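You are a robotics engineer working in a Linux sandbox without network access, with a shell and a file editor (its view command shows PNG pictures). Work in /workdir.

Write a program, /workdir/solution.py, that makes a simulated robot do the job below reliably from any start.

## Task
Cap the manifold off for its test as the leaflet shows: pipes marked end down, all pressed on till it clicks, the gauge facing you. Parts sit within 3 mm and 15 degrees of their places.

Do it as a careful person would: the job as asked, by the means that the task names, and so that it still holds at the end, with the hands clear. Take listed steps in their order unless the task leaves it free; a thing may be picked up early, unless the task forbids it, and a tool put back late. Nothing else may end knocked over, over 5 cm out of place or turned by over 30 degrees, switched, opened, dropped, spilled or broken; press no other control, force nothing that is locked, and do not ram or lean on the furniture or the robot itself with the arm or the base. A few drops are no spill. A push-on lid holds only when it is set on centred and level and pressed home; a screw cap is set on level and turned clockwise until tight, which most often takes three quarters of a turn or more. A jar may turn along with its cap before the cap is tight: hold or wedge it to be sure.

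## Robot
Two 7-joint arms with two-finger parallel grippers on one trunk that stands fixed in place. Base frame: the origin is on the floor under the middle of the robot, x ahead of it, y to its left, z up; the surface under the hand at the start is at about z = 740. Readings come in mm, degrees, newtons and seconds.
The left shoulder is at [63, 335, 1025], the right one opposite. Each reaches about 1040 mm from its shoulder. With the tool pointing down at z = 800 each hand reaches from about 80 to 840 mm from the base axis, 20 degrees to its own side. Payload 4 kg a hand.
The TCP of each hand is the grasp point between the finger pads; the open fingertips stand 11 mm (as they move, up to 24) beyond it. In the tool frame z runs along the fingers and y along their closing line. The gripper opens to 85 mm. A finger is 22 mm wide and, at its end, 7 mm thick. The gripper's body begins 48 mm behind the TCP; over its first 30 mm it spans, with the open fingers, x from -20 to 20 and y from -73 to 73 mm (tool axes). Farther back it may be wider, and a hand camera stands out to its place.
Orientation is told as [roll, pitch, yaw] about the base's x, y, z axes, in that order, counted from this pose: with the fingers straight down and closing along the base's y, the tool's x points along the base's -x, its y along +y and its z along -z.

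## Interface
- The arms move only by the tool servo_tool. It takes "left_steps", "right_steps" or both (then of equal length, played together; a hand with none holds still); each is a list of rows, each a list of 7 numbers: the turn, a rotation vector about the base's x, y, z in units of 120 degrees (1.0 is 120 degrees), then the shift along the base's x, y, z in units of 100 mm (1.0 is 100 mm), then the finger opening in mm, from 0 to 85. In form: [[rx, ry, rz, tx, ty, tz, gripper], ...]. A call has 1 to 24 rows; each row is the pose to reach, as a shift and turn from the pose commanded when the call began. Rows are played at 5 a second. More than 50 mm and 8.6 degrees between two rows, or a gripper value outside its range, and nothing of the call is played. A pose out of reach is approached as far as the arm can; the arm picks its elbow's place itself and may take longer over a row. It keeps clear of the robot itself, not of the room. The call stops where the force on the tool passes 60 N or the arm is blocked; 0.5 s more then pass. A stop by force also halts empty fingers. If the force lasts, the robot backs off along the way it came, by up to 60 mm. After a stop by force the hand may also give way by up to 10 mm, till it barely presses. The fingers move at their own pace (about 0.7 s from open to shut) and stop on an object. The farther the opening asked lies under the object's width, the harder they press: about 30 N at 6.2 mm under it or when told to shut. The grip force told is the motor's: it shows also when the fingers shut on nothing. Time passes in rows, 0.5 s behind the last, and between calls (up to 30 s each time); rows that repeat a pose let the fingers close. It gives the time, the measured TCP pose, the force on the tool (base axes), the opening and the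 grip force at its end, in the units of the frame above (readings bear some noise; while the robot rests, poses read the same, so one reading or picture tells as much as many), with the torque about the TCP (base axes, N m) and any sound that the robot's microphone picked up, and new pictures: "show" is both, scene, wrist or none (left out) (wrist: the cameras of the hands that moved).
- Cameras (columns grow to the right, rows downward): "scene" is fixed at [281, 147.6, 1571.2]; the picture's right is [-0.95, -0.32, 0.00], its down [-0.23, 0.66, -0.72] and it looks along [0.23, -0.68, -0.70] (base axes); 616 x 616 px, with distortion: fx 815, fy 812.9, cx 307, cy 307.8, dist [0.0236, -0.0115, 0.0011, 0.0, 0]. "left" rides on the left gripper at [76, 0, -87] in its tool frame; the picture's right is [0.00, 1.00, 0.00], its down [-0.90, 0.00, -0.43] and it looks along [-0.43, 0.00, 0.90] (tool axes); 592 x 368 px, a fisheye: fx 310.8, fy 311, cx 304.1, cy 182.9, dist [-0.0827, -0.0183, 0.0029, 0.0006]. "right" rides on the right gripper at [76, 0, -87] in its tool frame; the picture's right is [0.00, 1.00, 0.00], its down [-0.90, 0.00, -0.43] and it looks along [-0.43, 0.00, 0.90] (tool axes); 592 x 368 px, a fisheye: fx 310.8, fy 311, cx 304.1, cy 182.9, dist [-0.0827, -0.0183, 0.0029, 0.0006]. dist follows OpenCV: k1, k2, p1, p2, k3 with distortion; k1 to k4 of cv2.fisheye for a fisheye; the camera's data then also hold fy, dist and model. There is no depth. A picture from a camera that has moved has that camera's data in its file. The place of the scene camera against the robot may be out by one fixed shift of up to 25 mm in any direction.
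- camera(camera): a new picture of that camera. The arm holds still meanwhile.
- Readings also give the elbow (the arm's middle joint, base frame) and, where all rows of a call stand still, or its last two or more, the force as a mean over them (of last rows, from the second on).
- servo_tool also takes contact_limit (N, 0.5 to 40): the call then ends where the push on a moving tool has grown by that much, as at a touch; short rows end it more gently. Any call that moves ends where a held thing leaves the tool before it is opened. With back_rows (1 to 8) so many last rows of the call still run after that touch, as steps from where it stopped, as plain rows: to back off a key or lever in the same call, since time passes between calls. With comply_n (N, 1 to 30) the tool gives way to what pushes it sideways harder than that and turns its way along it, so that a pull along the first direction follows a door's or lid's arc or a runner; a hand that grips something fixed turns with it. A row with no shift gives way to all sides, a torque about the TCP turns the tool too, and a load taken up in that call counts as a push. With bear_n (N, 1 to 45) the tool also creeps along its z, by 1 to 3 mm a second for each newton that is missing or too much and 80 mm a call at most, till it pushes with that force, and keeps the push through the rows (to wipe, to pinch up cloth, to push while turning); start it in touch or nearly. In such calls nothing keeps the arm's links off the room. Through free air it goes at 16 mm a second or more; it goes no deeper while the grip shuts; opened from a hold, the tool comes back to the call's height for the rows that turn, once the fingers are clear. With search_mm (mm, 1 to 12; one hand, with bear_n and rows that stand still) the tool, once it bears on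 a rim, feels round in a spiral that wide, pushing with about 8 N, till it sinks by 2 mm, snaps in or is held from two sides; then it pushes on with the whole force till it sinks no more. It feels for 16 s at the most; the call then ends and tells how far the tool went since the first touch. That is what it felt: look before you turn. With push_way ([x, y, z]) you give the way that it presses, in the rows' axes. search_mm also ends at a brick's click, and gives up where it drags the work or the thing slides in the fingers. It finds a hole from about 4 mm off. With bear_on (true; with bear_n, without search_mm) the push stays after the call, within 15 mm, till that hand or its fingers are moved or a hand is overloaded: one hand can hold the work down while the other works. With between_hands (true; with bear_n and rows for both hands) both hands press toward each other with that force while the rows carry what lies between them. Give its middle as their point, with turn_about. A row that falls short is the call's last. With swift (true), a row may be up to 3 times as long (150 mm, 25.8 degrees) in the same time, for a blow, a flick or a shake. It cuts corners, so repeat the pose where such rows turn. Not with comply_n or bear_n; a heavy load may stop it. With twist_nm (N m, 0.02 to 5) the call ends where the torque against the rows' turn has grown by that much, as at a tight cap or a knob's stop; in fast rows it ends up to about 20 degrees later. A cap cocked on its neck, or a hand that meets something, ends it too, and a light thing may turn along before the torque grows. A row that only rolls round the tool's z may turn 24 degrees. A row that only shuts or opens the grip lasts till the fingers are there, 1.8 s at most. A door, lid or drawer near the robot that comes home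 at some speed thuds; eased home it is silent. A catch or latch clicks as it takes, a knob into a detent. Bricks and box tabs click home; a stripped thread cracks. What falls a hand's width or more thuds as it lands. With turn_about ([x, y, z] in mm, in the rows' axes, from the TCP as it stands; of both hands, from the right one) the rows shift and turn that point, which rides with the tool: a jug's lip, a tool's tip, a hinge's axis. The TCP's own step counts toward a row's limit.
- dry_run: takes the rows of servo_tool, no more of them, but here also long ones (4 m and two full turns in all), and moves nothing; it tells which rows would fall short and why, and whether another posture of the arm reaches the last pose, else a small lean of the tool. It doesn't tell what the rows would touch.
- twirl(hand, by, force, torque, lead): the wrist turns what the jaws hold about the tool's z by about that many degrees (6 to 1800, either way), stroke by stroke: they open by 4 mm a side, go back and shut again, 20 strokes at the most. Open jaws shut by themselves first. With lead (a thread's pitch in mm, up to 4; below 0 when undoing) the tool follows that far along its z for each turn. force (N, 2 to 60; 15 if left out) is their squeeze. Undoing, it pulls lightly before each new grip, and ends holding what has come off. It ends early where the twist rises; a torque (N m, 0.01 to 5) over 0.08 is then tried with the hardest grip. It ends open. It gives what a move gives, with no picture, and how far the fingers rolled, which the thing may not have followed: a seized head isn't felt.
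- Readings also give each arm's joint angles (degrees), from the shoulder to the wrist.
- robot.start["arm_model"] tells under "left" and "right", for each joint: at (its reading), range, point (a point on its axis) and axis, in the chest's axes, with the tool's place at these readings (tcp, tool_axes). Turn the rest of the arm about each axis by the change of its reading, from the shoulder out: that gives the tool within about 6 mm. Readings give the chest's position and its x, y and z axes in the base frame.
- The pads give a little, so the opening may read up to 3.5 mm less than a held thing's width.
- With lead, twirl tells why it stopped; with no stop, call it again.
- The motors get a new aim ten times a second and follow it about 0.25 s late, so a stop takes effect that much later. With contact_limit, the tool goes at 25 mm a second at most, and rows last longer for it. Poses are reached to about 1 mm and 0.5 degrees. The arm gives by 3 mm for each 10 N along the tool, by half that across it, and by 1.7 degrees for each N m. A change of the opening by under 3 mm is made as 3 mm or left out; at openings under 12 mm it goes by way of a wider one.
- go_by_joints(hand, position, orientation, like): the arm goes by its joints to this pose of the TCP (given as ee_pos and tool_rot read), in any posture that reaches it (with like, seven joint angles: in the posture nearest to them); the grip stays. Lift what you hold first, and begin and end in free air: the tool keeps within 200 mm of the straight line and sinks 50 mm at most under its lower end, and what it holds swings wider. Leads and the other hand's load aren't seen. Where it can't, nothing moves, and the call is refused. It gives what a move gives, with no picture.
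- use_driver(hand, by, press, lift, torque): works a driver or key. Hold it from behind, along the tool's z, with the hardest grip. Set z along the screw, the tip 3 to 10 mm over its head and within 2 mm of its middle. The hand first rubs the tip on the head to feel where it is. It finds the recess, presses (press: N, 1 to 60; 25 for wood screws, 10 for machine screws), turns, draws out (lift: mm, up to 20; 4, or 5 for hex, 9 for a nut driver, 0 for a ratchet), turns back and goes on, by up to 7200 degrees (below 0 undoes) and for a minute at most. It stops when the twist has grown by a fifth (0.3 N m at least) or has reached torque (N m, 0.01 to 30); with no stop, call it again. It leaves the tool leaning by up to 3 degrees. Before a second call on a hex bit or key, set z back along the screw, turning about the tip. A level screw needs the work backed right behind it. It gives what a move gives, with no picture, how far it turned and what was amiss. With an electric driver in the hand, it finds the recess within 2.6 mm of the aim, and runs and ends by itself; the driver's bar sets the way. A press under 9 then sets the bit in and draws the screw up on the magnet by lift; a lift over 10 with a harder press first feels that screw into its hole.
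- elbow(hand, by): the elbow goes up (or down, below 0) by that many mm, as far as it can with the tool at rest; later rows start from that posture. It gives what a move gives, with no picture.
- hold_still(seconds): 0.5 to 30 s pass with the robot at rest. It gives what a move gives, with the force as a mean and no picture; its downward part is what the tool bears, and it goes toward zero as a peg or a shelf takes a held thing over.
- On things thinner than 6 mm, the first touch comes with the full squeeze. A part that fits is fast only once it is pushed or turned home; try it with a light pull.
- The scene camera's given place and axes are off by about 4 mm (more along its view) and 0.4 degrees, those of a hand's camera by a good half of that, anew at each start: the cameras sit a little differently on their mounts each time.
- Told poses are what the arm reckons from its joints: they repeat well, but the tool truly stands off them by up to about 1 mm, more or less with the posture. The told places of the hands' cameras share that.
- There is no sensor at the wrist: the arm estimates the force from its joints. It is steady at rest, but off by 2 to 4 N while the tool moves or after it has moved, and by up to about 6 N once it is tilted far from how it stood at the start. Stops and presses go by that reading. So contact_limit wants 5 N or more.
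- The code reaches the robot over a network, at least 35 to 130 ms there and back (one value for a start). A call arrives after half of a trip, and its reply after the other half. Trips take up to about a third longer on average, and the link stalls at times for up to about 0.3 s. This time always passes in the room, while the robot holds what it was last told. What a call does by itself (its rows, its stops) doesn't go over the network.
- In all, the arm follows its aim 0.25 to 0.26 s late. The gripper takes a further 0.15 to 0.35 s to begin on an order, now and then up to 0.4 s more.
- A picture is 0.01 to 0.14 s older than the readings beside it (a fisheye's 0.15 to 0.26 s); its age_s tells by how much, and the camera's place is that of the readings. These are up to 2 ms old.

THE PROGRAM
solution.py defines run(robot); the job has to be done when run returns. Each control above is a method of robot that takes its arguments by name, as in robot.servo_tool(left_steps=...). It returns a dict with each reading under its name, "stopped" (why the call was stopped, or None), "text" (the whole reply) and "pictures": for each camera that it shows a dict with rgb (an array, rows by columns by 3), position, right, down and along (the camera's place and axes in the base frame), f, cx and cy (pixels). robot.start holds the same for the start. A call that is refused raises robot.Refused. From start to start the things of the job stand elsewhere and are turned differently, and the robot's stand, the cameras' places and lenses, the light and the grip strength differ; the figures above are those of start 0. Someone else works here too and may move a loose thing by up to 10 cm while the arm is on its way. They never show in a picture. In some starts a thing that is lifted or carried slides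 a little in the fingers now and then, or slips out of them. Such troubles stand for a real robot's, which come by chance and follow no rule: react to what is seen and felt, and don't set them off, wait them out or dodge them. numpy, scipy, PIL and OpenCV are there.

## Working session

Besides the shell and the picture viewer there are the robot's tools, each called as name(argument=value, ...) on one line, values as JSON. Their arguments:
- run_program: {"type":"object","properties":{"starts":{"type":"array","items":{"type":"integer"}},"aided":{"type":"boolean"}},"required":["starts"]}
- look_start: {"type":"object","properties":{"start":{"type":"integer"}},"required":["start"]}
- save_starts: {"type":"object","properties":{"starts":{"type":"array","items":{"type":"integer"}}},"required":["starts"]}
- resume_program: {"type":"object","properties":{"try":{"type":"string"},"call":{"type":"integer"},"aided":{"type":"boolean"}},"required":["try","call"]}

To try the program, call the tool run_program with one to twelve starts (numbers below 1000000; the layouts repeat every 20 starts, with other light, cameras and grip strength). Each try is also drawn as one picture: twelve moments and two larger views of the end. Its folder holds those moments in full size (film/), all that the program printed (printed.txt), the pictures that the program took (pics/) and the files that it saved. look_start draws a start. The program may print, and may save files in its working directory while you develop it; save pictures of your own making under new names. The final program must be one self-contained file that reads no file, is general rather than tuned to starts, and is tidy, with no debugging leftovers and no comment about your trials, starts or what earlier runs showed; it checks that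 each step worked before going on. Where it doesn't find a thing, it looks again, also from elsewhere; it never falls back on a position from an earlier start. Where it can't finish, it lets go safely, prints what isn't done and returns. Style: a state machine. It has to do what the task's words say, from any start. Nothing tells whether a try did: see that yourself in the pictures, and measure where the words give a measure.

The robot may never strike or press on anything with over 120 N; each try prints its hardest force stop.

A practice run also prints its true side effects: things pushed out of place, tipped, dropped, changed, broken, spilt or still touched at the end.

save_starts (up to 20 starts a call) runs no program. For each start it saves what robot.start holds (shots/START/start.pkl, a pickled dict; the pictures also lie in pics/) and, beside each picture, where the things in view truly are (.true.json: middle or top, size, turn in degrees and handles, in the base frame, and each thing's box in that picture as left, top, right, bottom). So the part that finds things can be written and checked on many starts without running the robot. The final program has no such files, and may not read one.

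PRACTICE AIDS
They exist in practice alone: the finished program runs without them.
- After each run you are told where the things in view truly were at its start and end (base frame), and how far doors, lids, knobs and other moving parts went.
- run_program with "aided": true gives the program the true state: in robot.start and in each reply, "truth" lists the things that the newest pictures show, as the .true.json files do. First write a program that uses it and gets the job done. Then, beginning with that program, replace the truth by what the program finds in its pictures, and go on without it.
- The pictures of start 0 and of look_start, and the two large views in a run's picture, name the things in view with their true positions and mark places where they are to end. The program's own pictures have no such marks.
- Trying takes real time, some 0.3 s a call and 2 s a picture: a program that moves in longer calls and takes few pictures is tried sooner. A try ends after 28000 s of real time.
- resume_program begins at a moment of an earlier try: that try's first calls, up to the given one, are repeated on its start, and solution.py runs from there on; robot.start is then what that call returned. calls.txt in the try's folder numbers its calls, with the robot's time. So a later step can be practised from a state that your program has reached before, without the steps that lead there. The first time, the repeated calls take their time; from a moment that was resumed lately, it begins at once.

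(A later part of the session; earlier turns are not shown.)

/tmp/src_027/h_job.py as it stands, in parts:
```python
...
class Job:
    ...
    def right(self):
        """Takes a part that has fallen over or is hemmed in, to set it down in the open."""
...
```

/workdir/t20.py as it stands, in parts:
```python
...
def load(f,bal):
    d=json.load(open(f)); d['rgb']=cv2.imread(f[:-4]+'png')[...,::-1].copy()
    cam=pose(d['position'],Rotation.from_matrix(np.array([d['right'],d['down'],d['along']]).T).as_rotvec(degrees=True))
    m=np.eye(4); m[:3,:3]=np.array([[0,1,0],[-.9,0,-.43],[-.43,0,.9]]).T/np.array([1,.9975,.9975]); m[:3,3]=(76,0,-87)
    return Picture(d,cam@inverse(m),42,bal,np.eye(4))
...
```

run_program(starts=[80,81,82,83,84,85,86,87,88,89,90,91], aided=false)

```text
start 80: the program ran to its end; ended at 625 s after 342 calls; force stops 0; side effects: none; picture: runs/028_start80/film.png
truly, at the start (base frame, mm): white pipe liner middle [507.0, -334.0, 757.0], turned 90.0 degrees; white pipe liner middle [559.0, -334.0, 757.0], turned 90.0 degrees; white pipe liner middle [611.0, -334.0, 757.0], turned 90.0 degrees; white pipe liner middle [663.0, -334.0, 757.0], turned 90.0 degrees; red valve handle middle [382.0, -640.0, 750.0], turned -107.0 degrees; red pipe tail middle [559.0, -286.0, 789.0], turned 90.0 degrees; push-fit stop end middle [436.0, -474.0, 754.0], turned 123.0 degrees; yellow valve handle middle [451.0, -535.0, 750.0], turned -93.0 degrees; yellow pipe tail middle [663.0, -286.0, 789.0], turned 90.0 degrees; push-fit stop end middle [478.0, -399.0, 754.0], turned 81.0 degrees; green valve handle middle [425.0, -687.0, 750.0], turned -98.0 degrees; green pipe tail middle [507.0, -286.0, 789.0], turned 90.0 degrees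; push-fit stop end middle [510.0, -508.0, 754.0], turned 100.0 degrees; blue valve handle middle [449.0, -633.0, 750.0], turned -77.0 degrees; blue pipe tail middle [611.0, -286.0, 789.0], turned 90.0 degrees; push-fit stop end middle [511.0, -568.0, 754.0], turned 72.0 degrees
truly, at the end (base frame, mm): white pipe liner middle [633.0, -543.0, 871.0], turned 91.0 degrees; white pipe liner middle [633.0, -598.0, 871.0], turned 91.0 degrees; white pipe liner middle [633.0, -653.0, 871.0], turned 89.0 degrees; red valve handle middle [583.0, -488.0, 812.0], turned -90.0 degrees; red pipe tail middle [633.0, -488.0, 839.0], turned 90.0 degrees; push-fit stop end middle [633.0, -543.0, 874.0], turned 123.0 degrees; yellow valve handle middle [583.0, -543.0, 812.0], turned -90.0 degrees; yellow pipe tail middle [633.0, -543.0, 839.0], turned 90.0 degrees; push-fit stop end middle [633.0, -488.0, 874.0], turned 83.0 degrees; green valve handle middle [583.0, -598.0, 812.0], turned -90.0 degrees; green pipe tail middle [633.0, -598.0, 839.0], turned 90.0 degrees; push-fit stop end middle [633.0, -598.0, 874.0], turned 99.0 degrees; blue valve handle middle [583.0, -653.0, 812.0], turned -90.0 degrees; blue pipe tail middle [633.0, -653.0, 839.0], turned 90.0 degrees; push-fit stop end middle [633.0, -653.0, 873.0], turned 72.0 degrees; pressure gauge middle [583.0, -432.0, 838.0], turned -90.0 degrees
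The manifold is capped off.

start 81: the program ran to its end; ended at 570 s after 308 calls; force stops 0; side effects: none; picture: runs/028_start81/film.png
truly, at the start (base frame, mm): white pipe liner middle [507.0, -334.0, 757.0], turned 90.0 degrees; white pipe liner middle [559.0, -334.0, 757.0], turned 90.0 degrees; white pipe liner middle [611.0, -334.0, 757.0], turned 90.0 degrees; white pipe liner middle [663.0, -334.0, 757.0], turned 90.0 degrees; red valve handle middle [408.0, -693.0, 750.0], turned -89.0 degrees; red pipe tail middle [559.0, -286.0, 789.0], turned 90.0 degrees; push-fit stop end middle [397.0, -457.0, 754.0], turned 65.0 degrees; yellow valve handle middle [490.0, -614.0, 750.0], turned -99.0 degrees; yellow pipe tail middle [663.0, -286.0, 789.0], turned 90.0 degrees; push-fit stop end middle [412.0, -565.0, 754.0], turned 119.0 degrees; green valve handle middle [385.0, -648.0, 750.0], turned -67.0 degrees; green pipe tail middle [507.0, -286.0, 789.0], turned 90.0 degrees; push-fit stop end middle [477.0, -487.0, 754.0], turned 92.0 degrees; blue valve handle middle [515.0, -729.0, 750.0], turned -61.0 degrees; blue pipe tail middle [611.0, -286.0, 789.0], turned 90.0 degrees; push-fit stop end middle [478.0, -560.0, 754.0], turned 73.0 degrees
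truly, at the end (base frame, mm): white pipe liner middle [633.0, -543.0, 871.0], turned 92.0 degrees; white pipe liner middle [633.0, -653.0, 871.0], turned 91.0 degrees; red valve handle middle [583.0, -488.0, 812.0], turned -90.0 degrees; red pipe tail middle [633.0, -488.0, 839.0], turned 90.0 degrees; push-fit stop end middle [633.0, -488.0, 874.0], turned 63.0 degrees; yellow valve handle middle [583.0, -543.0, 812.0], turned -90.0 degrees; yellow pipe tail middle [633.0, -543.0, 839.0], turned 90.0 degrees; push-fit stop end middle [633.0, -543.0, 874.0], turned 118.0 degrees; green valve handle middle [583.0, -598.0, 812.0], turned -90.0 degrees; green pipe tail middle [633.0, -598.0, 839.0], turned 90.0 degrees; push-fit stop end middle [633.0, -598.0, 873.0], turned 90.0 degrees; blue valve handle middle [583.0, -653.0, 812.0], turned -90.0 degrees; blue pipe tail middle [633.0, -653.0, 839.0], turned 90.0 degrees; push-fit stop end middle [633.0, -653.0, 874.0], turned 72.0 degrees; pressure gauge middle [583.0, -432.0, 838.0], turned -88.0 degrees; manifold leaflet middle [808.0, -593.0, 873.0], turned -84.0 degrees
The manifold is capped off.

start 82: the program ran to its end; ended at 560 s after 299 calls; force stops 0; side effects: none; picture: runs/028_start82/film.png
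truly, at the start (base frame, mm): white pipe liner middle [507.0, -334.0, 757.0], turned 90.0 degrees; white pipe liner middle [559.0, -334.0, 757.0], turned 90.0 degrees; white pipe liner middle [611.0, -334.0, 757.0], turned 90.0 degrees; white pipe liner middle [663.0, -334.0, 757.0], turned 90.0 degrees; red valve handle middle [425.0, -644.0, 750.0], turned -73.0 degrees; red pipe tail middle [559.0, -286.0, 789.0], turned 90.0 degrees; push-fit stop end middle [418.0, -473.0, 754.0], turned 124.0 degrees; yellow valve handle middle [508.0, -544.0, 750.0], turned -95.0 degrees; yellow pipe tail middle [663.0, -286.0, 789.0], turned 90.0 degrees; push-fit stop end middle [501.0, -398.0, 754.0], turned 122.0 degrees; green valve handle middle [482.0, -810.0, 750.0], turned -87.0 degrees; green pipe tail middle [507.0, -286.0, 789.0], turned 90.0 degrees; push-fit stop end middle [473.0, -480.0, 754.0], turned 87.0 degrees; blue valve handle middle [395.0, -543.0, 750.0], turned -53.0 degrees; blue pipe tail middle [611.0, -286.0, 789.0], turned 90.0 degrees; push-fit stop end middle [516.0, -479.0, 754.0], turned 96.0 degrees
truly, at the end (base frame, mm): white pipe liner middle [633.0, -543.0, 871.0], turned 91.0 degrees; white pipe liner middle [633.0, -653.0, 871.0], turned 90.0 degrees; red valve handle middle [583.0, -488.0, 812.0], turned -90.0 degrees; red pipe tail middle [633.0, -488.0, 839.0], turned 90.0 degrees; push-fit stop end middle [633.0, -488.0, 874.0], turned 123.0 degrees; yellow valve handle middle [583.0, -543.0, 812.0], turned -90.0 degrees; yellow pipe tail middle [633.0, -543.0, 839.0], turned 90.0 degrees; push-fit stop end middle [633.0, -543.0, 873.0], turned 122.0 degrees; green valve handle middle [583.0, -598.0, 812.0], turned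 -90.0 degrees; green pipe tail middle [633.0, -598.0, 839.0], turned 90.0 degrees; push-fit stop end middle [633.0, -598.0, 874.0], turned 90.0 degrees; blue valve handle middle [583.0, -653.0, 812.0], turned -90.0 degrees; blue pipe tail middle [633.0, -653.0, 839.0], turned 90.0 degrees; push-fit stop end middle [633.0, -653.0, 874.0], turned 94.0 degrees; pressure gauge middle [583.0, -432.0, 838.0], turned -90.0 degrees; brown abrasive block middle [495.0, 55.0, 755.0], turned -90.0 degrees
The manifold is capped off.

start 83: the program ran to its end; ended at 621 s after 332 calls; force stops 0; side effects: none; picture: runs/028_start83/film.png
truly, at the start (base frame, mm): white pipe liner middle [507.0, -334.0, 757.0], turned 90.0 degrees; white pipe liner middle [559.0, -334.0, 757.0], turned 90.0 degrees; white pipe liner middle [611.0, -334.0, 757.0], turned 90.0 degrees; white pipe liner middle [663.0, -334.0, 757.0], turned 90.0 degrees; red valve handle middle [399.0, -642.0, 750.0], turned -98.0 degrees; red pipe tail middle [559.0, -286.0, 789.0], turned 90.0 degrees; push-fit stop end middle [381.0, -482.0, 754.0], turned 111.0 degrees; yellow valve handle middle [461.0, -619.0, 750.0], turned -102.0 degrees; yellow pipe tail middle [663.0, -286.0, 789.0], turned 90.0 degrees; push-fit stop end middle [478.0, -458.0, 754.0], turned 85.0 degrees; green valve handle middle [510.0, -778.0, 750.0], turned -119.0 degrees; green pipe tail middle [507.0, -286.0, 789.0], turned 90.0 degrees; push-fit stop end middle [427.0, -542.0, 754.0], turned 110.0 degrees; blue valve handle middle [481.0, -710.0, 750.0], turned -62.0 degrees; blue pipe tail middle [611.0, -286.0, 789.0], turned 90.0 degrees; push-fit stop end middle [490.0, -509.0, 754.0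], turned 92.0 degrees
truly, at the end (base frame, mm): white pipe liner middle [634.0, -543.0, 871.0], turned 79.0 degrees; white pipe liner middle [633.0, -653.0, 871.0], turned 90.0 degrees; red valve handle middle [583.0, -488.0, 812.0], turned -90.0 degrees; red pipe tail middle [633.0, -488.0, 839.0], turned 90.0 degrees; push-fit stop end middle [634.0, -488.0, 874.0], turned 113.0 degrees; yellow valve handle middle [583.0, -543.0, 812.0], turned -90.0 degrees; yellow pipe tail middle [634.0, -543.0, 839.0], turned 90.0 degrees; push-fit stop end middle [633.0, -597.0, 874.0], turned 88.0 degrees; green valve handle middle [583.0, -598.0, 812.0], turned -90.0 degrees; green pipe tail middle [633.0, -598.0, 839.0], turned 89.0 degrees; push-fit stop end middle [634.0, -543.0, 873.0], turned 111.0 degrees; blue valve handle middle [583.0, -653.0, 812.0], turned -90.0 degrees; blue pipe tail middle [633.0, -653.0, 839.0], turned 90.0 degrees; push-fit stop end middle [633.0, -653.0, 873.0], turned 91.0 degrees; pressure gauge middle [583.0, -432.0, 838.0], turned -90.0 degrees; brown abrasive block middle [495.0, 55.0, 755.0], turned -90.0 degrees
The manifold is capped off.

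start 84: the program ran to its end; ended at 695 s after 375 calls; force stops 0; side effects: none; picture: runs/028_start84/film.png
truly, at the start (base frame, mm): white pipe liner middle [507.0, -334.0, 757.0], turned 90.0 degrees; white pipe liner middle [559.0, -334.0, 757.0], turned 90.0 degrees; white pipe liner middle [611.0, -334.0, 757.0], turned 90.0 degrees; white pipe liner middle [663.0, -334.0, 757.0], turned 90.0 degrees; red valve handle middle [491.0, -720.0, 750.0], turned -97.0 degrees; red pipe tail middle [559.0, -286.0, 789.0], turned 90.0 degrees; push-fit stop end middle [417.0, -483.0, 754.0], turned 67.0 degrees; yellow valve handle middle [440.0, -618.0, 750.0], turned -118.0 degrees; yellow pipe tail middle [663.0, -286.0, 789.0], turned 90.0 degrees; push-fit stop end middle [414.0, -540.0, 754.0], turned 79.0 degrees; green valve handle middle [581.0, -837.0, 750.0], turned -56.0 degrees; green pipe tail middle [507.0, -286.0, 789.0], turned 90.0 degrees; push-fit stop end middle [507.0, -430.0, 754.0], turned 102.0 degrees; blue valve handle middle [474.0, -532.0, 750.0], turned -50.0 degrees; blue pipe tail middle [611.0, -286.0, 789.0], turned 90.0 degrees; push-fit stop end middle [483.0, -479.0, 754.0], turned 87.0 degrees
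truly, at the end (base frame, mm): white pipe liner middle [634.0, -543.0, 871.0], turned 88.0 degrees; white pipe liner middle [633.0, -653.0, 871.0], turned 81.0 degrees; white pipe liner middle [633.0, -598.0, 871.0], turned 90.0 degrees; red valve handle middle [583.0, -488.0, 812.0], turned -90.0 degrees; red pipe tail middle [633.0, -488.0, 839.0], turned 90.0 degrees; push-fit stop end middle [633.0, -488.0, 874.0], turned 66.0 degrees; yellow valve handle middle [583.0, -543.0, 812.0], turned -90.0 degrees; yellow pipe tail middle [633.0, -543.0, 839.0], turned 90.0 degrees; push-fit stop end middle [633.0, -543.0, 873.0], turned 77.0 degrees; green valve handle middle [583.0, -598.0, 812.0], turned -89.0 degrees; green pipe tail middle [633.0, -598.0, 839.0], turned 90.0 degrees; push-fit stop end middle [633.0, -598.0, 873.0], turned 101.0 degrees; blue valve handle middle [583.0, -653.0, 812.0], turned -90.0 degrees; blue pipe tail middle [633.0, -653.0, 839.0], turned 90.0 degrees; push-fit stop end middle [633.0, -653.0, 873.0], turned 74.0 degrees; pressure gauge middle [583.0, -432.0, 838.0], turned -90.0 degrees
carry: The part has left the fingers. 
The manifold is capped off.

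start 85: the program ran to its end; ended at 611 s after 340 calls; force stops 0; side effects: none; picture: runs/028_start85/film.png
truly, at the start (base frame, mm): white pipe liner middle [507.0, -334.0, 757.0], turned 90.0 degrees; white pipe liner middle [559.0, -334.0, 757.0], turned 90.0 degrees; white pipe liner middle [611.0, -334.0, 757.0], turned 90.0 degrees; white pipe liner middle [663.0, -334.0, 757.0], turned 90.0 degrees; red valve handle middle [377.0, -609.0, 750.0], turned -115.0 degrees; red pipe tail middle [559.0, -286.0, 789.0], turned 90.0 degrees; push-fit stop end middle [427.0, -490.0, 754.0], turned 67.0 degrees; yellow valve handle middle [464.0, -608.0, 750.0], turned -97.0 degrees; yellow pipe tail middle [663.0, -286.0, 789.0], turned 90.0 degrees; push-fit stop end middle [503.0, -398.0, 754.0], turned 88.0 degrees; green valve handle middle [600.0, -830.0, 750.0], turned -113.0 degrees; green pipe tail middle [507.0, -286.0, 789.0], turned 90.0 degrees; push-fit stop end middle [494.0, -475.0, 754.0], turned 93.0 degrees; blue valve handle middle [485.0, -660.0, 750.0], turned -42.0 degrees; blue pipe tail middle [611.0, -286.0, 789.0], turned 90.0 degrees; push-fit stop end middle [465.0, -551.0, 754.0], turned 97.0 degrees
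truly, at the end (base frame, mm): white pipe liner middle [633.0, -543.0, 871.0], turned 88.0 degrees; white pipe liner middle [633.0, -653.0, 871.0], turned 89.0 degrees; red valve handle middle [583.0, -488.0, 812.0], turned -90.0 degrees; red pipe tail middle [633.0, -488.0, 839.0], turned 90.0 degrees; push-fit stop end middle [633.0, -543.0, 874.0], turned 65.0 degrees; yellow valve handle middle [583.0, -543.0, 812.0], turned -90.0 degrees; yellow pipe tail middle [633.0, -543.0, 839.0], turned 90.0 degrees; push-fit stop end middle [633.0, -488.0, 874.0], turned 89.0 degrees; green valve handle middle [583.0, -598.0, 812.0], turned 90.0 degrees; green pipe tail middle [633.0, -598.0, 839.0], turned 90.0 degrees; push-fit stop end middle [633.0, -653.0, 873.0], turned 93.0 degrees; blue valve handle middle [583.0, -653.0, 812.0], turned -90.0 degrees; blue pipe tail middle [633.0, -653.0, 839.0], turned 90.0 degrees; push-fit stop end middle [633.0, -598.0, 873.0], turned 95.0 degrees; pressure gauge middle [583.0, -432.0, 838.0], turned -90.0 degrees; brown abrasive block middle [495.0, 55.0, 755.0], turned -90.0 degrees
The manifold is capped off.

start 86: the program ran to its end; ended at 591 s after 324 calls; force stops 0; side effects: none; picture: runs/028_start86/film.png
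truly, at the start (base frame, mm): white pipe liner middle [507.0, -334.0, 757.0], turned 90.0 degrees; white pipe liner middle [559.0, -334.0, 757.0], turned 90.0 degrees; white pipe liner middle [611.0, -334.0, 757.0], turned 90.0 degrees; white pipe liner middle [663.0, -334.0, 757.0], turned 90.0 degrees; red valve handle middle [409.0, -649.0, 750.0], turned -92.0 degrees; red pipe tail middle [559.0, -286.0, 789.0], turned 90.0 degrees; push-fit stop end middle [426.0, -392.0, 754.0], turned 98.0 degrees; yellow valve handle middle [436.0, -564.0, 750.0], turned -114.0 degrees; yellow pipe tail middle [663.0, -286.0, 789.0], turned 90.0 degrees; push-fit stop end middle [460.0, -451.0, 754.0], turned 91.0 degrees; green valve handle middle [438.0, -709.0, 750.0], turned -96.0 degrees; green pipe tail middle [507.0, -286.0, 789.0], turned 90.0 degrees; push-fit stop end middle [434.0, -506.0, 754.0], turned 88.0 degrees; blue valve handle middle [488.0, -603.0, 750.0], turned -89.0 degrees; blue pipe tail middle [611.0, -286.0, 789.0], turned 90.0 degrees; push-fit stop end middle [522.0, -529.0, 754.0], turned 90.0 degrees
truly, at the end (base frame, mm): white pipe liner middle [633.0, -543.0, 871.0], turned 91.0 degrees; white pipe liner middle [634.0, -653.0, 871.0], turned 88.0 degrees; red valve handle middle [583.0, -488.0, 812.0], turned -90.0 degrees; red pipe tail middle [633.0, -488.0, 839.0], turned 90.0 degrees; push-fit stop end middle [633.0, -488.0, 874.0], turned 96.0 degrees; yellow valve handle middle [583.0, -543.0, 812.0], turned -90.0 degrees; yellow pipe tail middle [633.0, -543.0, 839.0], turned 90.0 degrees; push-fit stop end middle [633.0, -543.0, 873.0], turned 90.0 degrees; green valve handle middle [583.0, -598.0, 812.0], turned -90.0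 degrees; green pipe tail middle [633.0, -598.0, 839.0], turned 90.0 degrees; push-fit stop end middle [633.0, -598.0, 874.0], turned 92.0 degrees; blue valve handle middle [583.0, -653.0, 812.0], turned -90.0 degrees; blue pipe tail middle [633.0, -653.0, 839.0], turned 90.0 degrees; push-fit stop end middle [633.0, -653.0, 873.0], turned 92.0 degrees; pressure gauge middle [583.0, -432.0, 838.0], turned -90.0 degrees; manifold leaflet middle [795.0, -651.0, 873.0], turned -95.0 degrees
The manifold is capped off.

start 87: the program ran to its end; ended at 641 s after 340 calls; force stops 0; side effects: none; picture: runs/028_start87/film.png
truly, at the start (base frame, mm): white pipe liner middle [507.0, -334.0, 757.0], turned 90.0 degrees; white pipe liner middle [559.0, -334.0, 757.0], turned 90.0 degrees; white pipe liner middle [611.0, -334.0, 757.0], turned 90.0 degrees; white pipe liner middle [663.0, -334.0, 757.0], turned 90.0 degrees; red valve handle middle [419.0, -703.0, 750.0], turned -136.0 degrees; red pipe tail middle [559.0, -286.0, 789.0], turned 90.0 degrees; push-fit stop end middle [487.0, -406.0, 754.0], turned 127.0 degrees; yellow valve handle middle [435.0, -559.0, 750.0], turned -71.0 degrees; yellow pipe tail middle [663.0, -286.0, 789.0], turned 90.0 degrees; push-fit stop end middle [435.0, -471.0, 754.0], turned 85.0 degrees; green valve handle middle [571.0, -829.0, 750.0], turned -107.0 degrees; green pipe tail middle [507.0, -286.0, 789.0], turned 90.0 degrees; push-fit stop end middle [490.0, -509.0, 754.0], turned 70.0 degrees; blue valve handle middle [492.0, -646.0, 750.0], turned -72.0 degrees; blue pipe tail middle [611.0, -286.0, 789.0], turned 90.0 degrees; push-fit stop end middle [493.0, -563.0, 754.0], turned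 72.0 degrees
truly, at the end (base frame, mm): white pipe liner middle [633.0, -543.0, 871.0], turned 90.0 degrees; white pipe liner middle [633.0, -653.0, 871.0], turned 93.0 degrees; red valve handle middle [583.0, -488.0, 812.0], turned -90.0 degrees; red pipe tail middle [633.0, -488.0, 839.0], turned 90.0 degrees; push-fit stop end middle [633.0, -488.0, 874.0], turned 126.0 degrees; yellow valve handle middle [583.0, -543.0, 812.0], turned -90.0 degrees; yellow pipe tail middle [633.0, -543.0, 839.0], turned 90.0 degrees; push-fit stop end middle [633.0, -543.0, 873.0], turned 88.0 degrees; green valve handle middle [583.0, -598.0, 812.0], turned 90.0 degrees; green pipe tail middle [633.0, -598.0, 839.0], turned 90.0 degrees; push-fit stop end middle [633.0, -598.0, 874.0], turned 68.0 degrees; blue valve handle middle [583.0, -653.0, 812.0], turned -90.0 degrees; blue pipe tail middle [633.0, -653.0, 839.0], turned 90.0 degrees; push-fit stop end middle [633.0, -653.0, 874.0], turned 71.0 degrees; pressure gauge middle [583.0, -432.0, 838.0], turned -90.0 degrees; brown abrasive block middle [495.0, 55.0, 755.0], turned -90.0 degrees
The manifold is capped off.

start 88: the program ran to its end; ended at 653 s after 354 calls; force stops 0; side effects: none; picture: runs/028_start88/film.png
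truly, at the start (base frame, mm): white pipe liner middle [507.0, -334.0, 757.0], turned 90.0 degrees; white pipe liner middle [559.0, -334.0, 757.0], turned 90.0 degrees; white pipe liner middle [611.0, -334.0, 757.0], turned 90.0 degrees; white pipe liner middle [663.0, -334.0, 757.0], turned 90.0 degrees; red valve handle middle [413.0, -622.0, 750.0], turned -126.0 degrees; red pipe tail middle [559.0, -286.0, 789.0], turned 90.0 degrees; push-fit stop end middle [496.0, -407.0, 754.0], turned 94.0 degrees; yellow valve handle middle [493.0, -621.0, 750.0], turned -92.0 degrees; yellow pipe tail middle [663.0, -286.0, 789.0], turned 90.0 degrees; push-fit stop end middle [429.0, -517.0, 754.0], turned 82.0 degrees; green valve handle middle [578.0, -831.0, 750.0], turned -93.0 degrees; green pipe tail middle [507.0, -286.0, 789.0], turned 90.0 degrees; push-fit stop end middle [512.0, -461.0, 754.0], turned 68.0 degrees; blue valve handle middle [510.0, -682.0, 750.0], turned -85.0 degrees; blue pipe tail middle [611.0, -286.0, 789.0], turned 90.0 degrees; push-fit stop end middle [451.0, -560.0, 754.0], turned 91.0 degrees
truly, at the end (base frame, mm): white pipe liner middle [633.0, -543.0, 871.0], turned 91.0 degrees; white pipe liner middle [633.0, -653.0, 871.0], turned 90.0 degrees; red valve handle middle [583.0, -488.0, 812.0], turned -90.0 degrees; red pipe tail middle [633.0, -488.0, 839.0], turned 90.0 degrees; push-fit stop end middle [633.0, -488.0, 874.0], turned 90.0 degrees; yellow valve handle middle [583.0, -543.0, 812.0], turned -90.0 degrees; yellow pipe tail middle [633.0, -543.0, 839.0], turned 90.0 degrees; push-fit stop end middle [633.0, -543.0, 873.0], turned 85.0 degrees; green valve handle middle [583.0, -598.0, 812.0], turned 90.0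 degrees; green pipe tail middle [633.0, -598.0, 838.0], turned 90.0 degrees; push-fit stop end middle [633.0, -653.0, 873.0], turned 66.0 degrees; blue valve handle middle [583.0, -653.0, 812.0], turned -90.0 degrees; blue pipe tail middle [633.0, -653.0, 839.0], turned 90.0 degrees; push-fit stop end middle [633.0, -598.0, 873.0], turned 90.0 degrees; pressure gauge middle [583.0, -432.0, 838.0], turned -90.0 degrees; brown abrasive block middle [495.0, 55.0, 755.0], turned -90.0 degrees
The manifold is capped off.

start 89: the program ran to its end; ended at 560 s after 319 calls; force stops 0; side effects: none; picture: runs/028_start89/film.png
truly, at the start (base frame, mm): white pipe liner middle [507.0, -334.0, 757.0], turned 90.0 degrees; white pipe liner middle [559.0, -334.0, 757.0], turned 90.0 degrees; white pipe liner middle [611.0, -334.0, 757.0], turned 90.0 degrees; white pipe liner middle [663.0, -334.0, 757.0], turned 90.0 degrees; red valve handle middle [464.0, -713.0, 750.0], turned -129.0 degrees; red pipe tail middle [559.0, -286.0, 789.0], turned 90.0 degrees; push-fit stop end middle [514.0, -394.0, 754.0], turned 108.0 degrees; yellow valve handle middle [505.0, -617.0, 750.0], turned -111.0 degrees; yellow pipe tail middle [663.0, -286.0, 789.0], turned 90.0 degrees; push-fit stop end middle [468.0, -424.0, 754.0], turned 90.0 degrees; green valve handle middle [424.0, -649.0, 750.0], turned -118.0 degrees; green pipe tail middle [507.0, -286.0, 789.0], turned 90.0 degrees; push-fit stop end middle [472.0, -496.0, 754.0], turned 83.0 degrees; blue valve handle middle [498.0, -661.0, 750.0], turned -84.0 degrees; blue pipe tail middle [611.0, -286.0, 789.0], turned 90.0 degrees; push-fit stop end middle [477.0, -549.0, 754.0], turned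 116.0 degrees
truly, at the end (base frame, mm): white pipe liner middle [633.0, -543.0, 871.0], turned 90.0 degrees; white pipe liner middle [633.0, -653.0, 871.0], turned 89.0 degrees; red valve handle middle [583.0, -488.0, 812.0], turned -90.0 degrees; red pipe tail middle [633.0, -488.0, 839.0], turned 90.0 degrees; push-fit stop end middle [633.0, -543.0, 874.0], turned 109.0 degrees; yellow valve handle middle [583.0, -543.0, 812.0], turned -90.0 degrees; yellow pipe tail middle [633.0, -543.0, 839.0], turned 90.0 degrees; push-fit stop end middle [633.0, -488.0, 873.0], turned 91.0 degrees; green valve handle middle [583.0, -598.0, 812.0], turned -90.0 degrees; green pipe tail middle [633.0, -598.0, 839.0], turned 90.0 degrees; push-fit stop end middle [633.0, -598.0, 874.0], turned 86.0 degrees; blue valve handle middle [583.0, -653.0, 812.0], turned -90.0 degrees; blue pipe tail middle [633.0, -653.0, 839.0], turned 90.0 degrees; push-fit stop end middle [633.0, -653.0, 873.0], turned 117.0 degrees; pressure gauge middle [583.0, -432.0, 838.0], turned -90.0 degrees; brown abrasive block middle [495.0, 55.0, 755.0], turned -90.0 degrees
The manifold is capped off.

start 90: the program ran to its end; ended at 575 s after 304 calls; force stops 0; side effects: none; picture: runs/028_start90/film.png
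truly, at the start (base frame, mm): white pipe liner middle [507.0, -334.0, 757.0], turned 90.0 degrees; white pipe liner middle [559.0, -334.0, 757.0], turned 90.0 degrees; white pipe liner middle [611.0, -334.0, 757.0], turned 90.0 degrees; white pipe liner middle [663.0, -334.0, 757.0], turned 70.0 degrees; red valve handle middle [429.0, -688.0, 750.0], turned -92.0 degrees; red pipe tail middle [559.0, -286.0, 789.0], turned 90.0 degrees; push-fit stop end middle [434.0, -421.0, 754.0], turned 91.0 degrees; yellow valve handle middle [489.0, -607.0, 750.0], turned -91.0 degrees; yellow pipe tail middle [663.0, -286.0, 789.0], turned 90.0 degrees; push-fit stop end middle [509.0, -431.0, 754.0], turned 84.0 degrees; green valve handle middle [496.0, -695.0, 750.0], turned -97.0 degrees; green pipe tail middle [507.0, -286.0, 789.0], turned 90.0 degrees; push-fit stop end middle [439.0, -484.0, 754.0], turned 84.0 degrees; blue valve handle middle [488.0, -646.0, 750.0], turned -105.0 degrees; blue pipe tail middle [611.0, -286.0, 789.0], turned 90.0 degrees; push-fit stop end middle [493.0, -563.0, 754.0], turned 104.0 degrees
truly, at the end (base frame, mm): white pipe liner middle [633.0, -543.0, 871.0], turned 85.0 degrees; white pipe liner middle [633.0, -653.0, 871.0], turned 95.0 degrees; red valve handle middle [583.0, -488.0, 812.0], turned -90.0 degrees; red pipe tail middle [633.0, -488.0, 839.0], turned 90.0 degrees; push-fit stop end middle [633.0, -488.0, 874.0], turned 90.0 degrees; yellow valve handle middle [583.0, -543.0, 812.0], turned -90.0 degrees; yellow pipe tail middle [633.0, -543.0, 839.0], turned 90.0 degrees; push-fit stop end middle [633.0, -598.0, 873.0], turned 86.0 degrees; green valve handle middle [583.0, -598.0, 812.0], turned -90.0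 degrees; green pipe tail middle [633.0, -598.0, 839.0], turned 90.0 degrees; push-fit stop end middle [633.0, -543.0, 873.0], turned 87.0 degrees; blue valve handle middle [583.0, -653.0, 812.0], turned -90.0 degrees; blue pipe tail middle [633.0, -653.0, 839.0], turned 90.0 degrees; push-fit stop end middle [633.0, -652.0, 874.0], turned 105.0 degrees; pressure gauge middle [583.0, -432.0, 838.0], turned -89.0 degrees; manifold leaflet middle [812.0, -628.0, 873.0], turned -85.0 degrees
The manifold is capped off.

start 91: the program ran to its end; ended at 771 s after 396 calls; force stops 0; side effects: none; picture: runs/028_start91/film.png
truly, at the start (base frame, mm): white pipe liner middle [507.0, -334.0, 757.0], turned 90.0 degrees; white pipe liner middle [559.0, -334.0, 757.0], turned 90.0 degrees; white pipe liner middle [611.0, -334.0, 757.0], turned 90.0 degrees; white pipe liner middle [663.0, -334.0, 757.0], turned 90.0 degrees; red valve handle middle [361.0, -596.0, 750.0], turned -131.0 degrees; red pipe tail middle [559.0, -286.0, 789.0], turned 90.0 degrees; push-fit stop end middle [442.0, -398.0, 754.0], turned 69.0 degrees; yellow valve handle middle [513.0, -562.0, 750.0], turned -99.0 degrees; yellow pipe tail middle [663.0, -286.0, 789.0], turned 90.0 degrees; push-fit stop end middle [436.0, -552.0, 754.0], turned 100.0 degrees; green valve handle middle [501.0, -754.0, 750.0], turned -113.0 degrees; green pipe tail middle [507.0, -286.0, 789.0], turned 90.0 degrees; push-fit stop end middle [515.0, -437.0, 754.0], turned 83.0 degrees; blue valve handle middle [463.0, -684.0, 750.0], turned -100.0 degrees; blue pipe tail middle [611.0, -286.0, 789.0], turned 90.0 degrees; push-fit stop end middle [461.0, -502.0, 754.0], turned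 108.0 degrees
truly, at the end (base frame, mm): white pipe liner middle [633.0, -543.0, 871.0], turned 89.0 degrees; white pipe liner middle [634.0, -653.0, 871.0], turned 88.0 degrees; white pipe liner middle [634.0, -598.0, 871.0], turned 88.0 degrees; red valve handle middle [583.0, -488.0, 812.0], turned -90.0 degrees; red pipe tail middle [633.0, -488.0, 839.0], turned 90.0 degrees; push-fit stop end middle [633.0, -488.0, 873.0], turned 89.0 degrees; yellow valve handle middle [583.0, -543.0, 812.0], turned -90.0 degrees; yellow pipe tail middle [633.0, -543.0, 839.0], turned 90.0 degrees; push-fit stop end middle [633.0, -543.0, 873.0], turned 99.0 degrees; green valve handle middle [583.0, -598.0, 812.0], turned -90.0 degrees; green pipe tail middle [633.0, -598.0, 839.0], turned 90.0 degrees; push-fit stop end middle [633.0, -653.0, 873.0], turned 52.0 degrees; blue valve handle middle [583.0, -653.0, 812.0], turned -90.0 degrees; blue pipe tail middle [633.0, -653.0, 839.0], turned 90.0 degrees; push-fit stop end middle [633.0, -598.0, 873.0], turned 109.0 degrees; pressure gauge middle [583.0, -432.0, 838.0], turned -90.0 degrees
carry: The part has left the fingers. 
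carry: The part has left the fingers. 
The manifold is capped off.
```

```bash
cd /workdir && ls runs/028_start80 && ls runs/028_start80/film | head -20 && cat > /tmp/liners028.py <<'EOF'
import glob, json, sys, os
import numpy as np
from PIL import Image, ImageDraw
run=sys.argv[1]
tiles=[]
for d in sorted(glob.glob(f'runs/{run}_start*')):
    best=None
    for j in sorted(glob.glob(d+'/pics/*right.json')):
        c=json.load(open(j))
        p=c.get('position')
        if p is None: continue
        if abs(p[0]-557)<25 and abs(p[1]+488)<25 and p[2]>1005:
            best=(best or [])+[(j,p)]
    print(d,[(os.path.basename(j),np.round(p).tolist()) for j,p in (best or [])])
EOF
python3 /tmp/liners028.py 028
```

```text
calls.txt
film
film.png
pics
printed.txt
solution.py
00_0s.png
01_30s.png
02_66s.png
03_99s.png
04_124s.png
05_155s.png
06_199s.png
07_253s.png
08_315s.png
09_417s.png
10_522s.png
11_625s.png
runs/028_start80 [('286_right.json', [556.0, -486.0, 1016.0]), ('355_right.json', [559.0, -487.0, 1017.0])]
runs/028_start81 [('263_right.json', [557.0, -489.0, 1020.0]), ('323_right.json', [556.0, -489.0, 1017.0])]
runs/028_start82 [('252_right.json', [557.0, -488.0, 1016.0]), ('313_right.json', [556.0, -488.0, 1016.0])]
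runs/028_start83 [('290_right.json', [559.0, -489.0, 1019.0]), ('347_right.json', [558.0, -488.0, 1016.0])]
runs/028_start84 [('273_right.json', [558.0, -488.0, 1019.0]), ('392_right.json', [557.0, -487.0, 1017.0])]
runs/028_start85 [('286_right.json', [556.0, -488.0, 1017.0]), ('355_right.json', [555.0, -487.0, 1016.0])]
runs/028_start86 [('272_right.json', [556.0, -489.0, 1020.0]), ('336_right.json', [555.0, -487.0, 1018.0])]
runs/028_start87 [('288_right.json', [557.0, -488.0, 1018.0]), ('352_right.json', [556.0, -488.0, 1017.0])]
runs/028_start88 [('293_right.json', [557.0, -488.0, 1019.0]), ('366_right.json', [557.0, -488.0, 1018.0])]
runs/028_start89 [('272_right.json', [557.0, -487.0, 1021.0]), ('337_right.json', [557.0, -487.0, 1018.0])]
runs/028_start90 [('263_right.json', [558.0, -488.0, 1019.0]), ('322_right.json', [558.0, -488.0, 1017.0])]
runs/028_start91 [('271_right.json', [557.0, -488.0, 1016.0]), ('411_right.json', [558.0, -487.0, 1019.0])]
```

View /workdir/runs/028_start91/film.png

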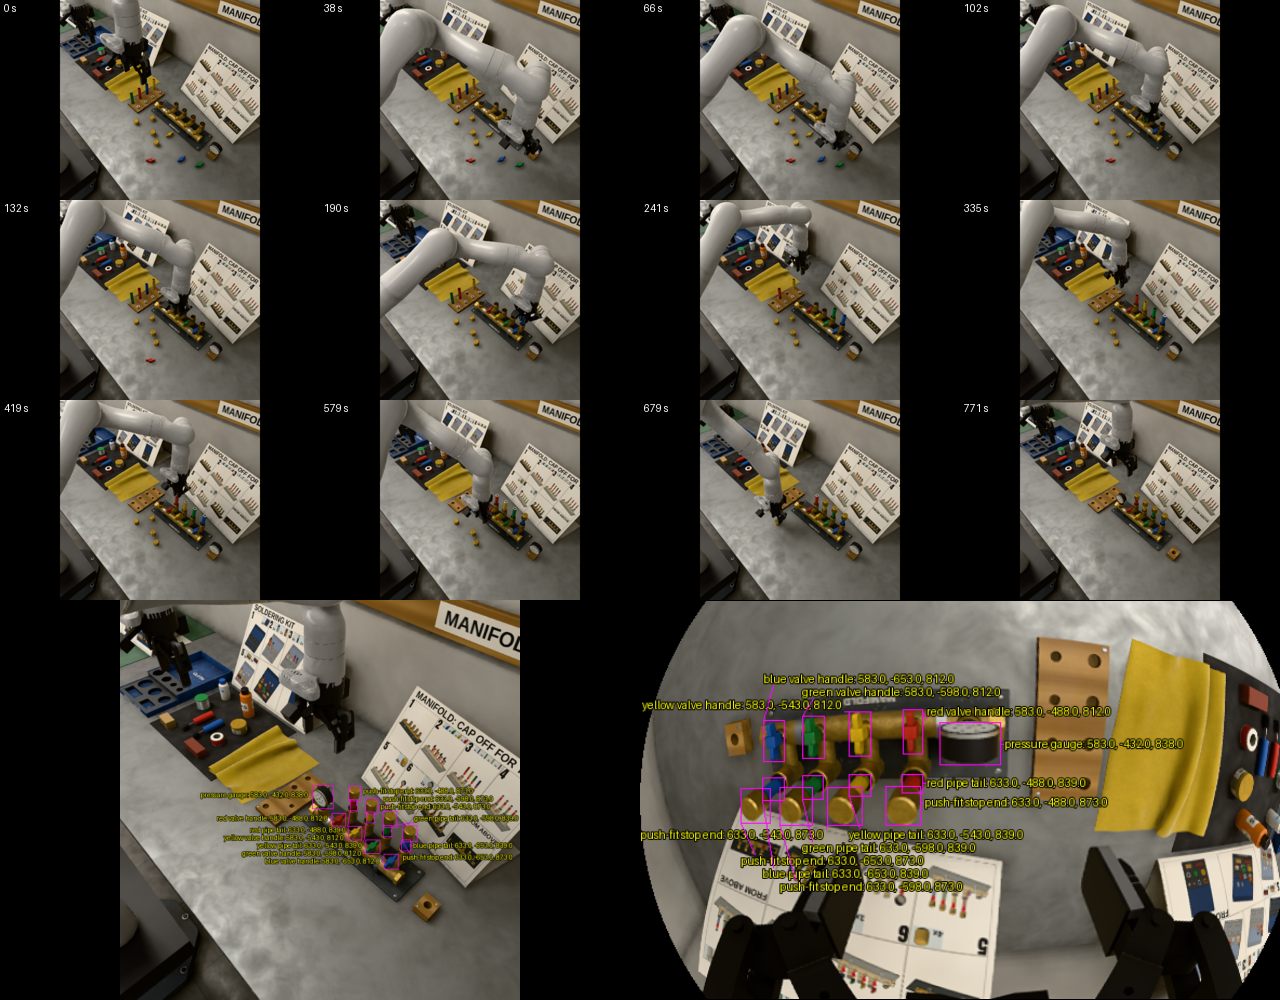

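```bash
cd /workdir && cat > /tmp/liners_m.py <<'EOF'
import glob, json, sys, os
import numpy as np
from PIL import Image, ImageDraw
run=sys.argv[1]
tiles=[]
for d in sorted(glob.glob(f'runs/{run}_start*')):
    hits=[]
    for j in sorted(glob.glob(d+'/pics/*right.json')):
        c=json.load(open(j))
        p=c.get('position')
        if p is None: continue
        if abs(p[0]-557)<25 and abs(p[1]+488)<25 and p[2]>1005:
            hits.append(j)
    im=Image.open(hits[0].replace('.json','.png')).convert('RGB').crop((90,60,400,260)).resize((465,300),Image.LANCZOS)
    ImageDraw.Draw(im).text((4,4),os.path.basename(d),fill=(255,255,0))
    tiles.append(im)
W=3
H=(len(tiles)+W-1)//W
out=Image.new('RGB',(465*W,300*H))
for i,t in enumerate(tiles): out.paste(t,((i%W)*465,(i//W)*300))
out.save(f'/workdir/liners_{run}.png')
EOF
python3 /tmp/liners_m.py 028; for s in 84 91; do echo $s; grep -n -i -E "left the|leaves|stopped" runs/028_start$s/calls.txt | head; done; head -c 600 runs/028_start91/calls.txt
```

```text
84
91
1 1.4 s dry_run
2 4.8 s servo_tool
3 5.0 s dry_run
4 7.4 s servo_tool
5 7.6 s dry_run
6 10.0 s servo_tool
7 10.2 s dry_run
8 12.2 s servo_tool
9 12.4 s dry_run
10 16.4 s servo_tool
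11 16.7 s dry_run
12 20.7 s servo_tool
13 20.9 s dry_run
14 23.1 s servo_tool
15 23.3 s dry_run
16 26.1 s servo_tool
17 27.5 s dry_run
18 31.9 s servo_tool
19 34.9 s servo_tool
20 35.2 s dry_run
21 37.8 s servo_tool
22 38.2 s dry_run
23 40.8 s servo_tool
24 41.0 s dry_run
25 43.6 s servo_tool
26 43.8 s dry_run
27 46.3 s servo_tool
28 46.5 s dry_run
29 48.7 s servo_tool
30 60.5 s dry_run
31 65.3 s servo_tool
32 65.8 
```

View /workdir/liners_028.png

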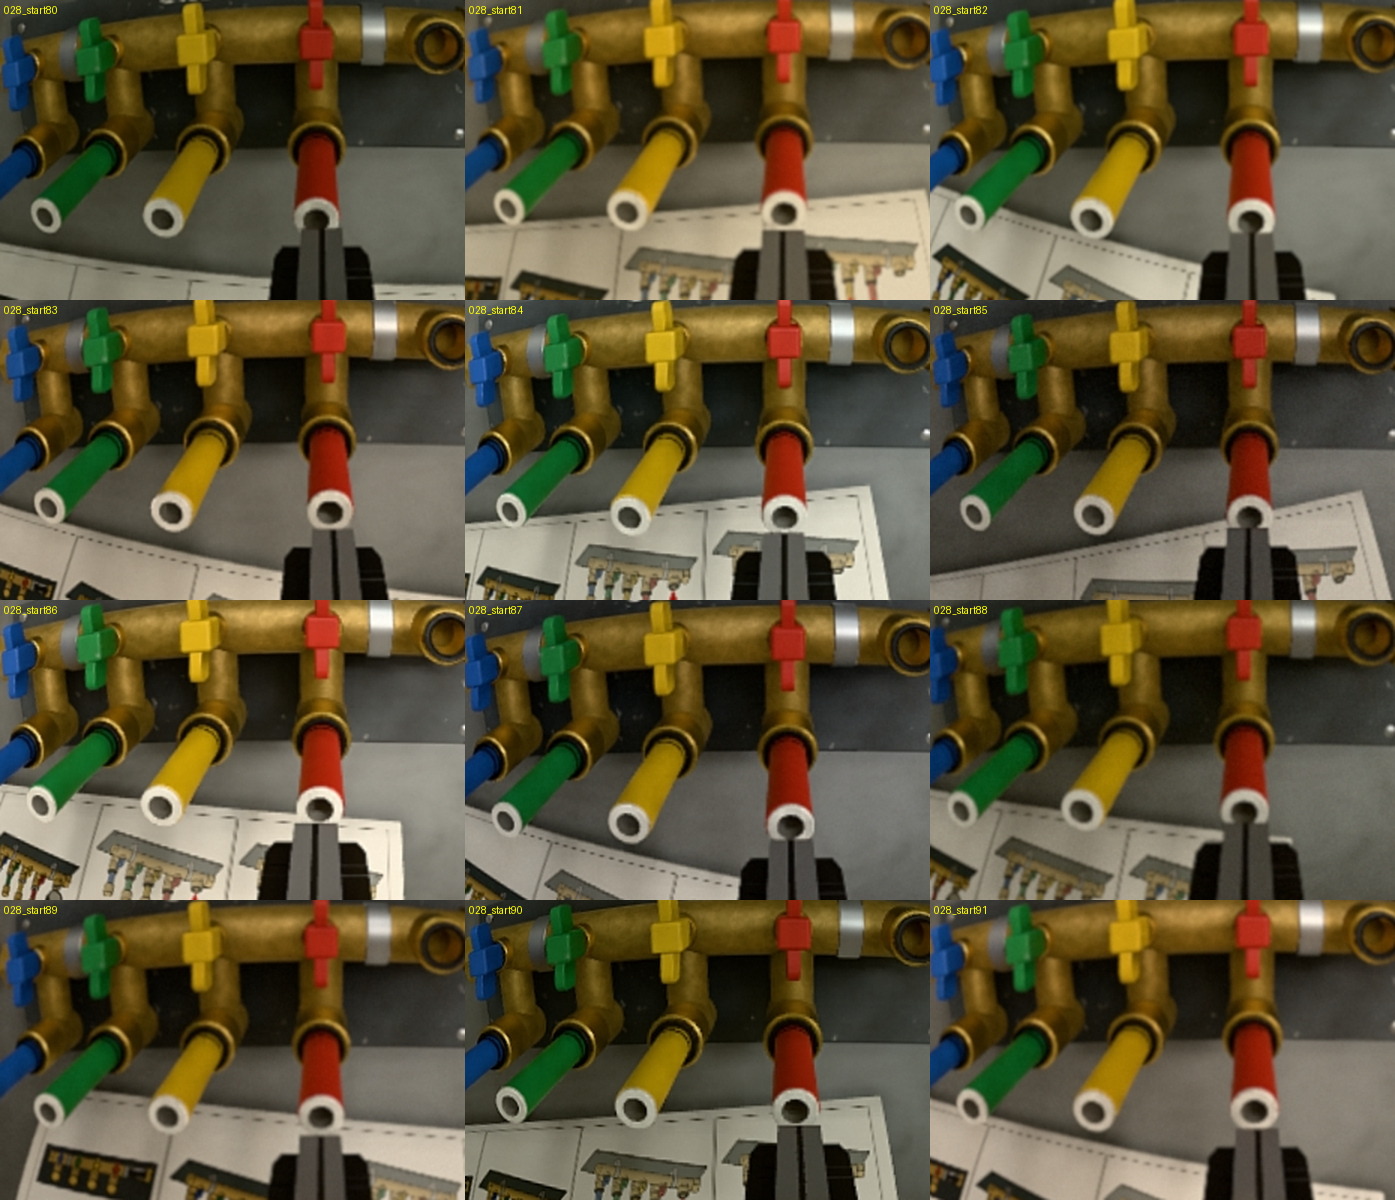

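```bash
cd /workdir && cat > /tmp/slips.py <<'EOF'
import glob, json, sys, os
import numpy as np
for d in sys.argv[1:]:
    print(d)
    rows=[]
    for j in sorted(glob.glob(d+'/pics/*right.json')):
        c=json.load(open(j))
        p=c.get('position')
        rows.append((os.path.basename(j)[:3],np.round(p).astype(int).tolist()))
    print(' '.join(f"{n}:{p[0]},{p[1]},{p[2]}" for n,p in rows))
EOF
python3 /tmp/slips.py runs/028_start84 runs/028_start91
```

```text
runs/028_start84
000:337,-472,1208 002:543,-544,943 004:592,-611,977 007:592,-481,978 009:547,-544,988 011:622,-621,987 014:699,-545,987 016:685,-544,943 019:664,-544,978 023:545,-743,1011 025:407,-724,1011 028:406,-544,1011 030:406,-364,1011 033:495,-284,1011 035:575,-314,1010 038:452,-532,920 040:416,-581,882 061:516,-800,960 063:518,-879,883 082:416,-618,921 085:372,-582,883 103:468,-719,926 105:416,-710,882 126:587,-285,961 129:535,-285,954 147:484,-286,961 149:432,-286,955 164:640,-286,960 167:589,-286,954 182:537,-286,959 185:485,-286,954 199:536,-334,928 201:484,-334,892 215:558,-653,1016 217:588,-334,928 219:535,-334,892 233:558,-598,1017 235:484,-334,928 238:432,-335,892 255:558,-543,1017 257:640,-333,949 259:588,-334,892 273:558,-488,1019 275:460,-479,925 278:408,-480,891 282:485,-569,979 286:536,-569,1012 288:442,-569,941 290:561,-688,964 292:679,-569,1000 296:525,-544,1021 298:525,-684,1021 300:375,-544,1021 302:353,-495,924 304:258,-494,924 306:377,-612,924 309:495,-494,924 326:458,-752,925 328:576,-633,926 331:368,-554,925 333:382,-634,891 338:558,-653,1018 348:484,-429,948 350:432,-430,892 355:557,-597,1018 366:391,-540,926 368:333,-540,892 374:558,-542,1018 385:394,-483,926 387:341,-483,891 392:557,-487,1017 403:550,-758,958 405:507,-765,947 410:506,-432,982
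runs/028_start91
000:353,-458,1204 002:540,-542,942 004:590,-608,978 007:590,-478,978 009:545,-542,988 012:621,-618,987 014:696,-542,988 017:683,-542,943 019:662,-543,978 024:544,-744,1011 026:405,-723,1011 029:405,-544,1011 031:405,-364,1011 034:495,-284,1011 036:575,-313,1011 040:438,-683,921 043:388,-670,883 061:477,-754,960 063:432,-723,883 079:489,-562,950 082:437,-548,883 097:336,-594,920 100:303,-546,882 117:586,-284,961 119:535,-285,954 139:482,-286,961 141:431,-285,954 158:638,-284,959 161:586,-285,954 178:535,-285,959 180:483,-285,954 197:534,-333,928 199:482,-333,892 212:556,-652,1016 214:586,-333,928 217:534,-333,892 232:556,-597,1017 234:482,-334,928 236:430,-333,892 251:557,-542,1018 253:638,-333,928 255:586,-333,892 271:557,-488,1016 273:494,-438,948 275:442,-437,892 281:461,-472,948 285:513,-472,952 287:418,-471,942 289:536,-589,943 291:653,-470,942 295:498,-411,936 297:403,-412,925 299:521,-529,936 301:638,-410,936 321:406,-750,927 323:522,-632,927 326:323,-549,927 328:331,-632,892 334:558,-652,1019 348:437,-502,926 351:385,-502,892 355:558,-597,1019 365:412,-552,926 367:359,-552,892 373:556,-542,1018 384:420,-398,926 386:368,-398,891 392:406,-416,932 396:458,-416,942 398:363,-416,942 400:481,-533,942 402:598,-415,942 405:369,-404,892 411:558,-487,1019 425:551,-757,959 428:508,-764,948 433:507,-431,983
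```

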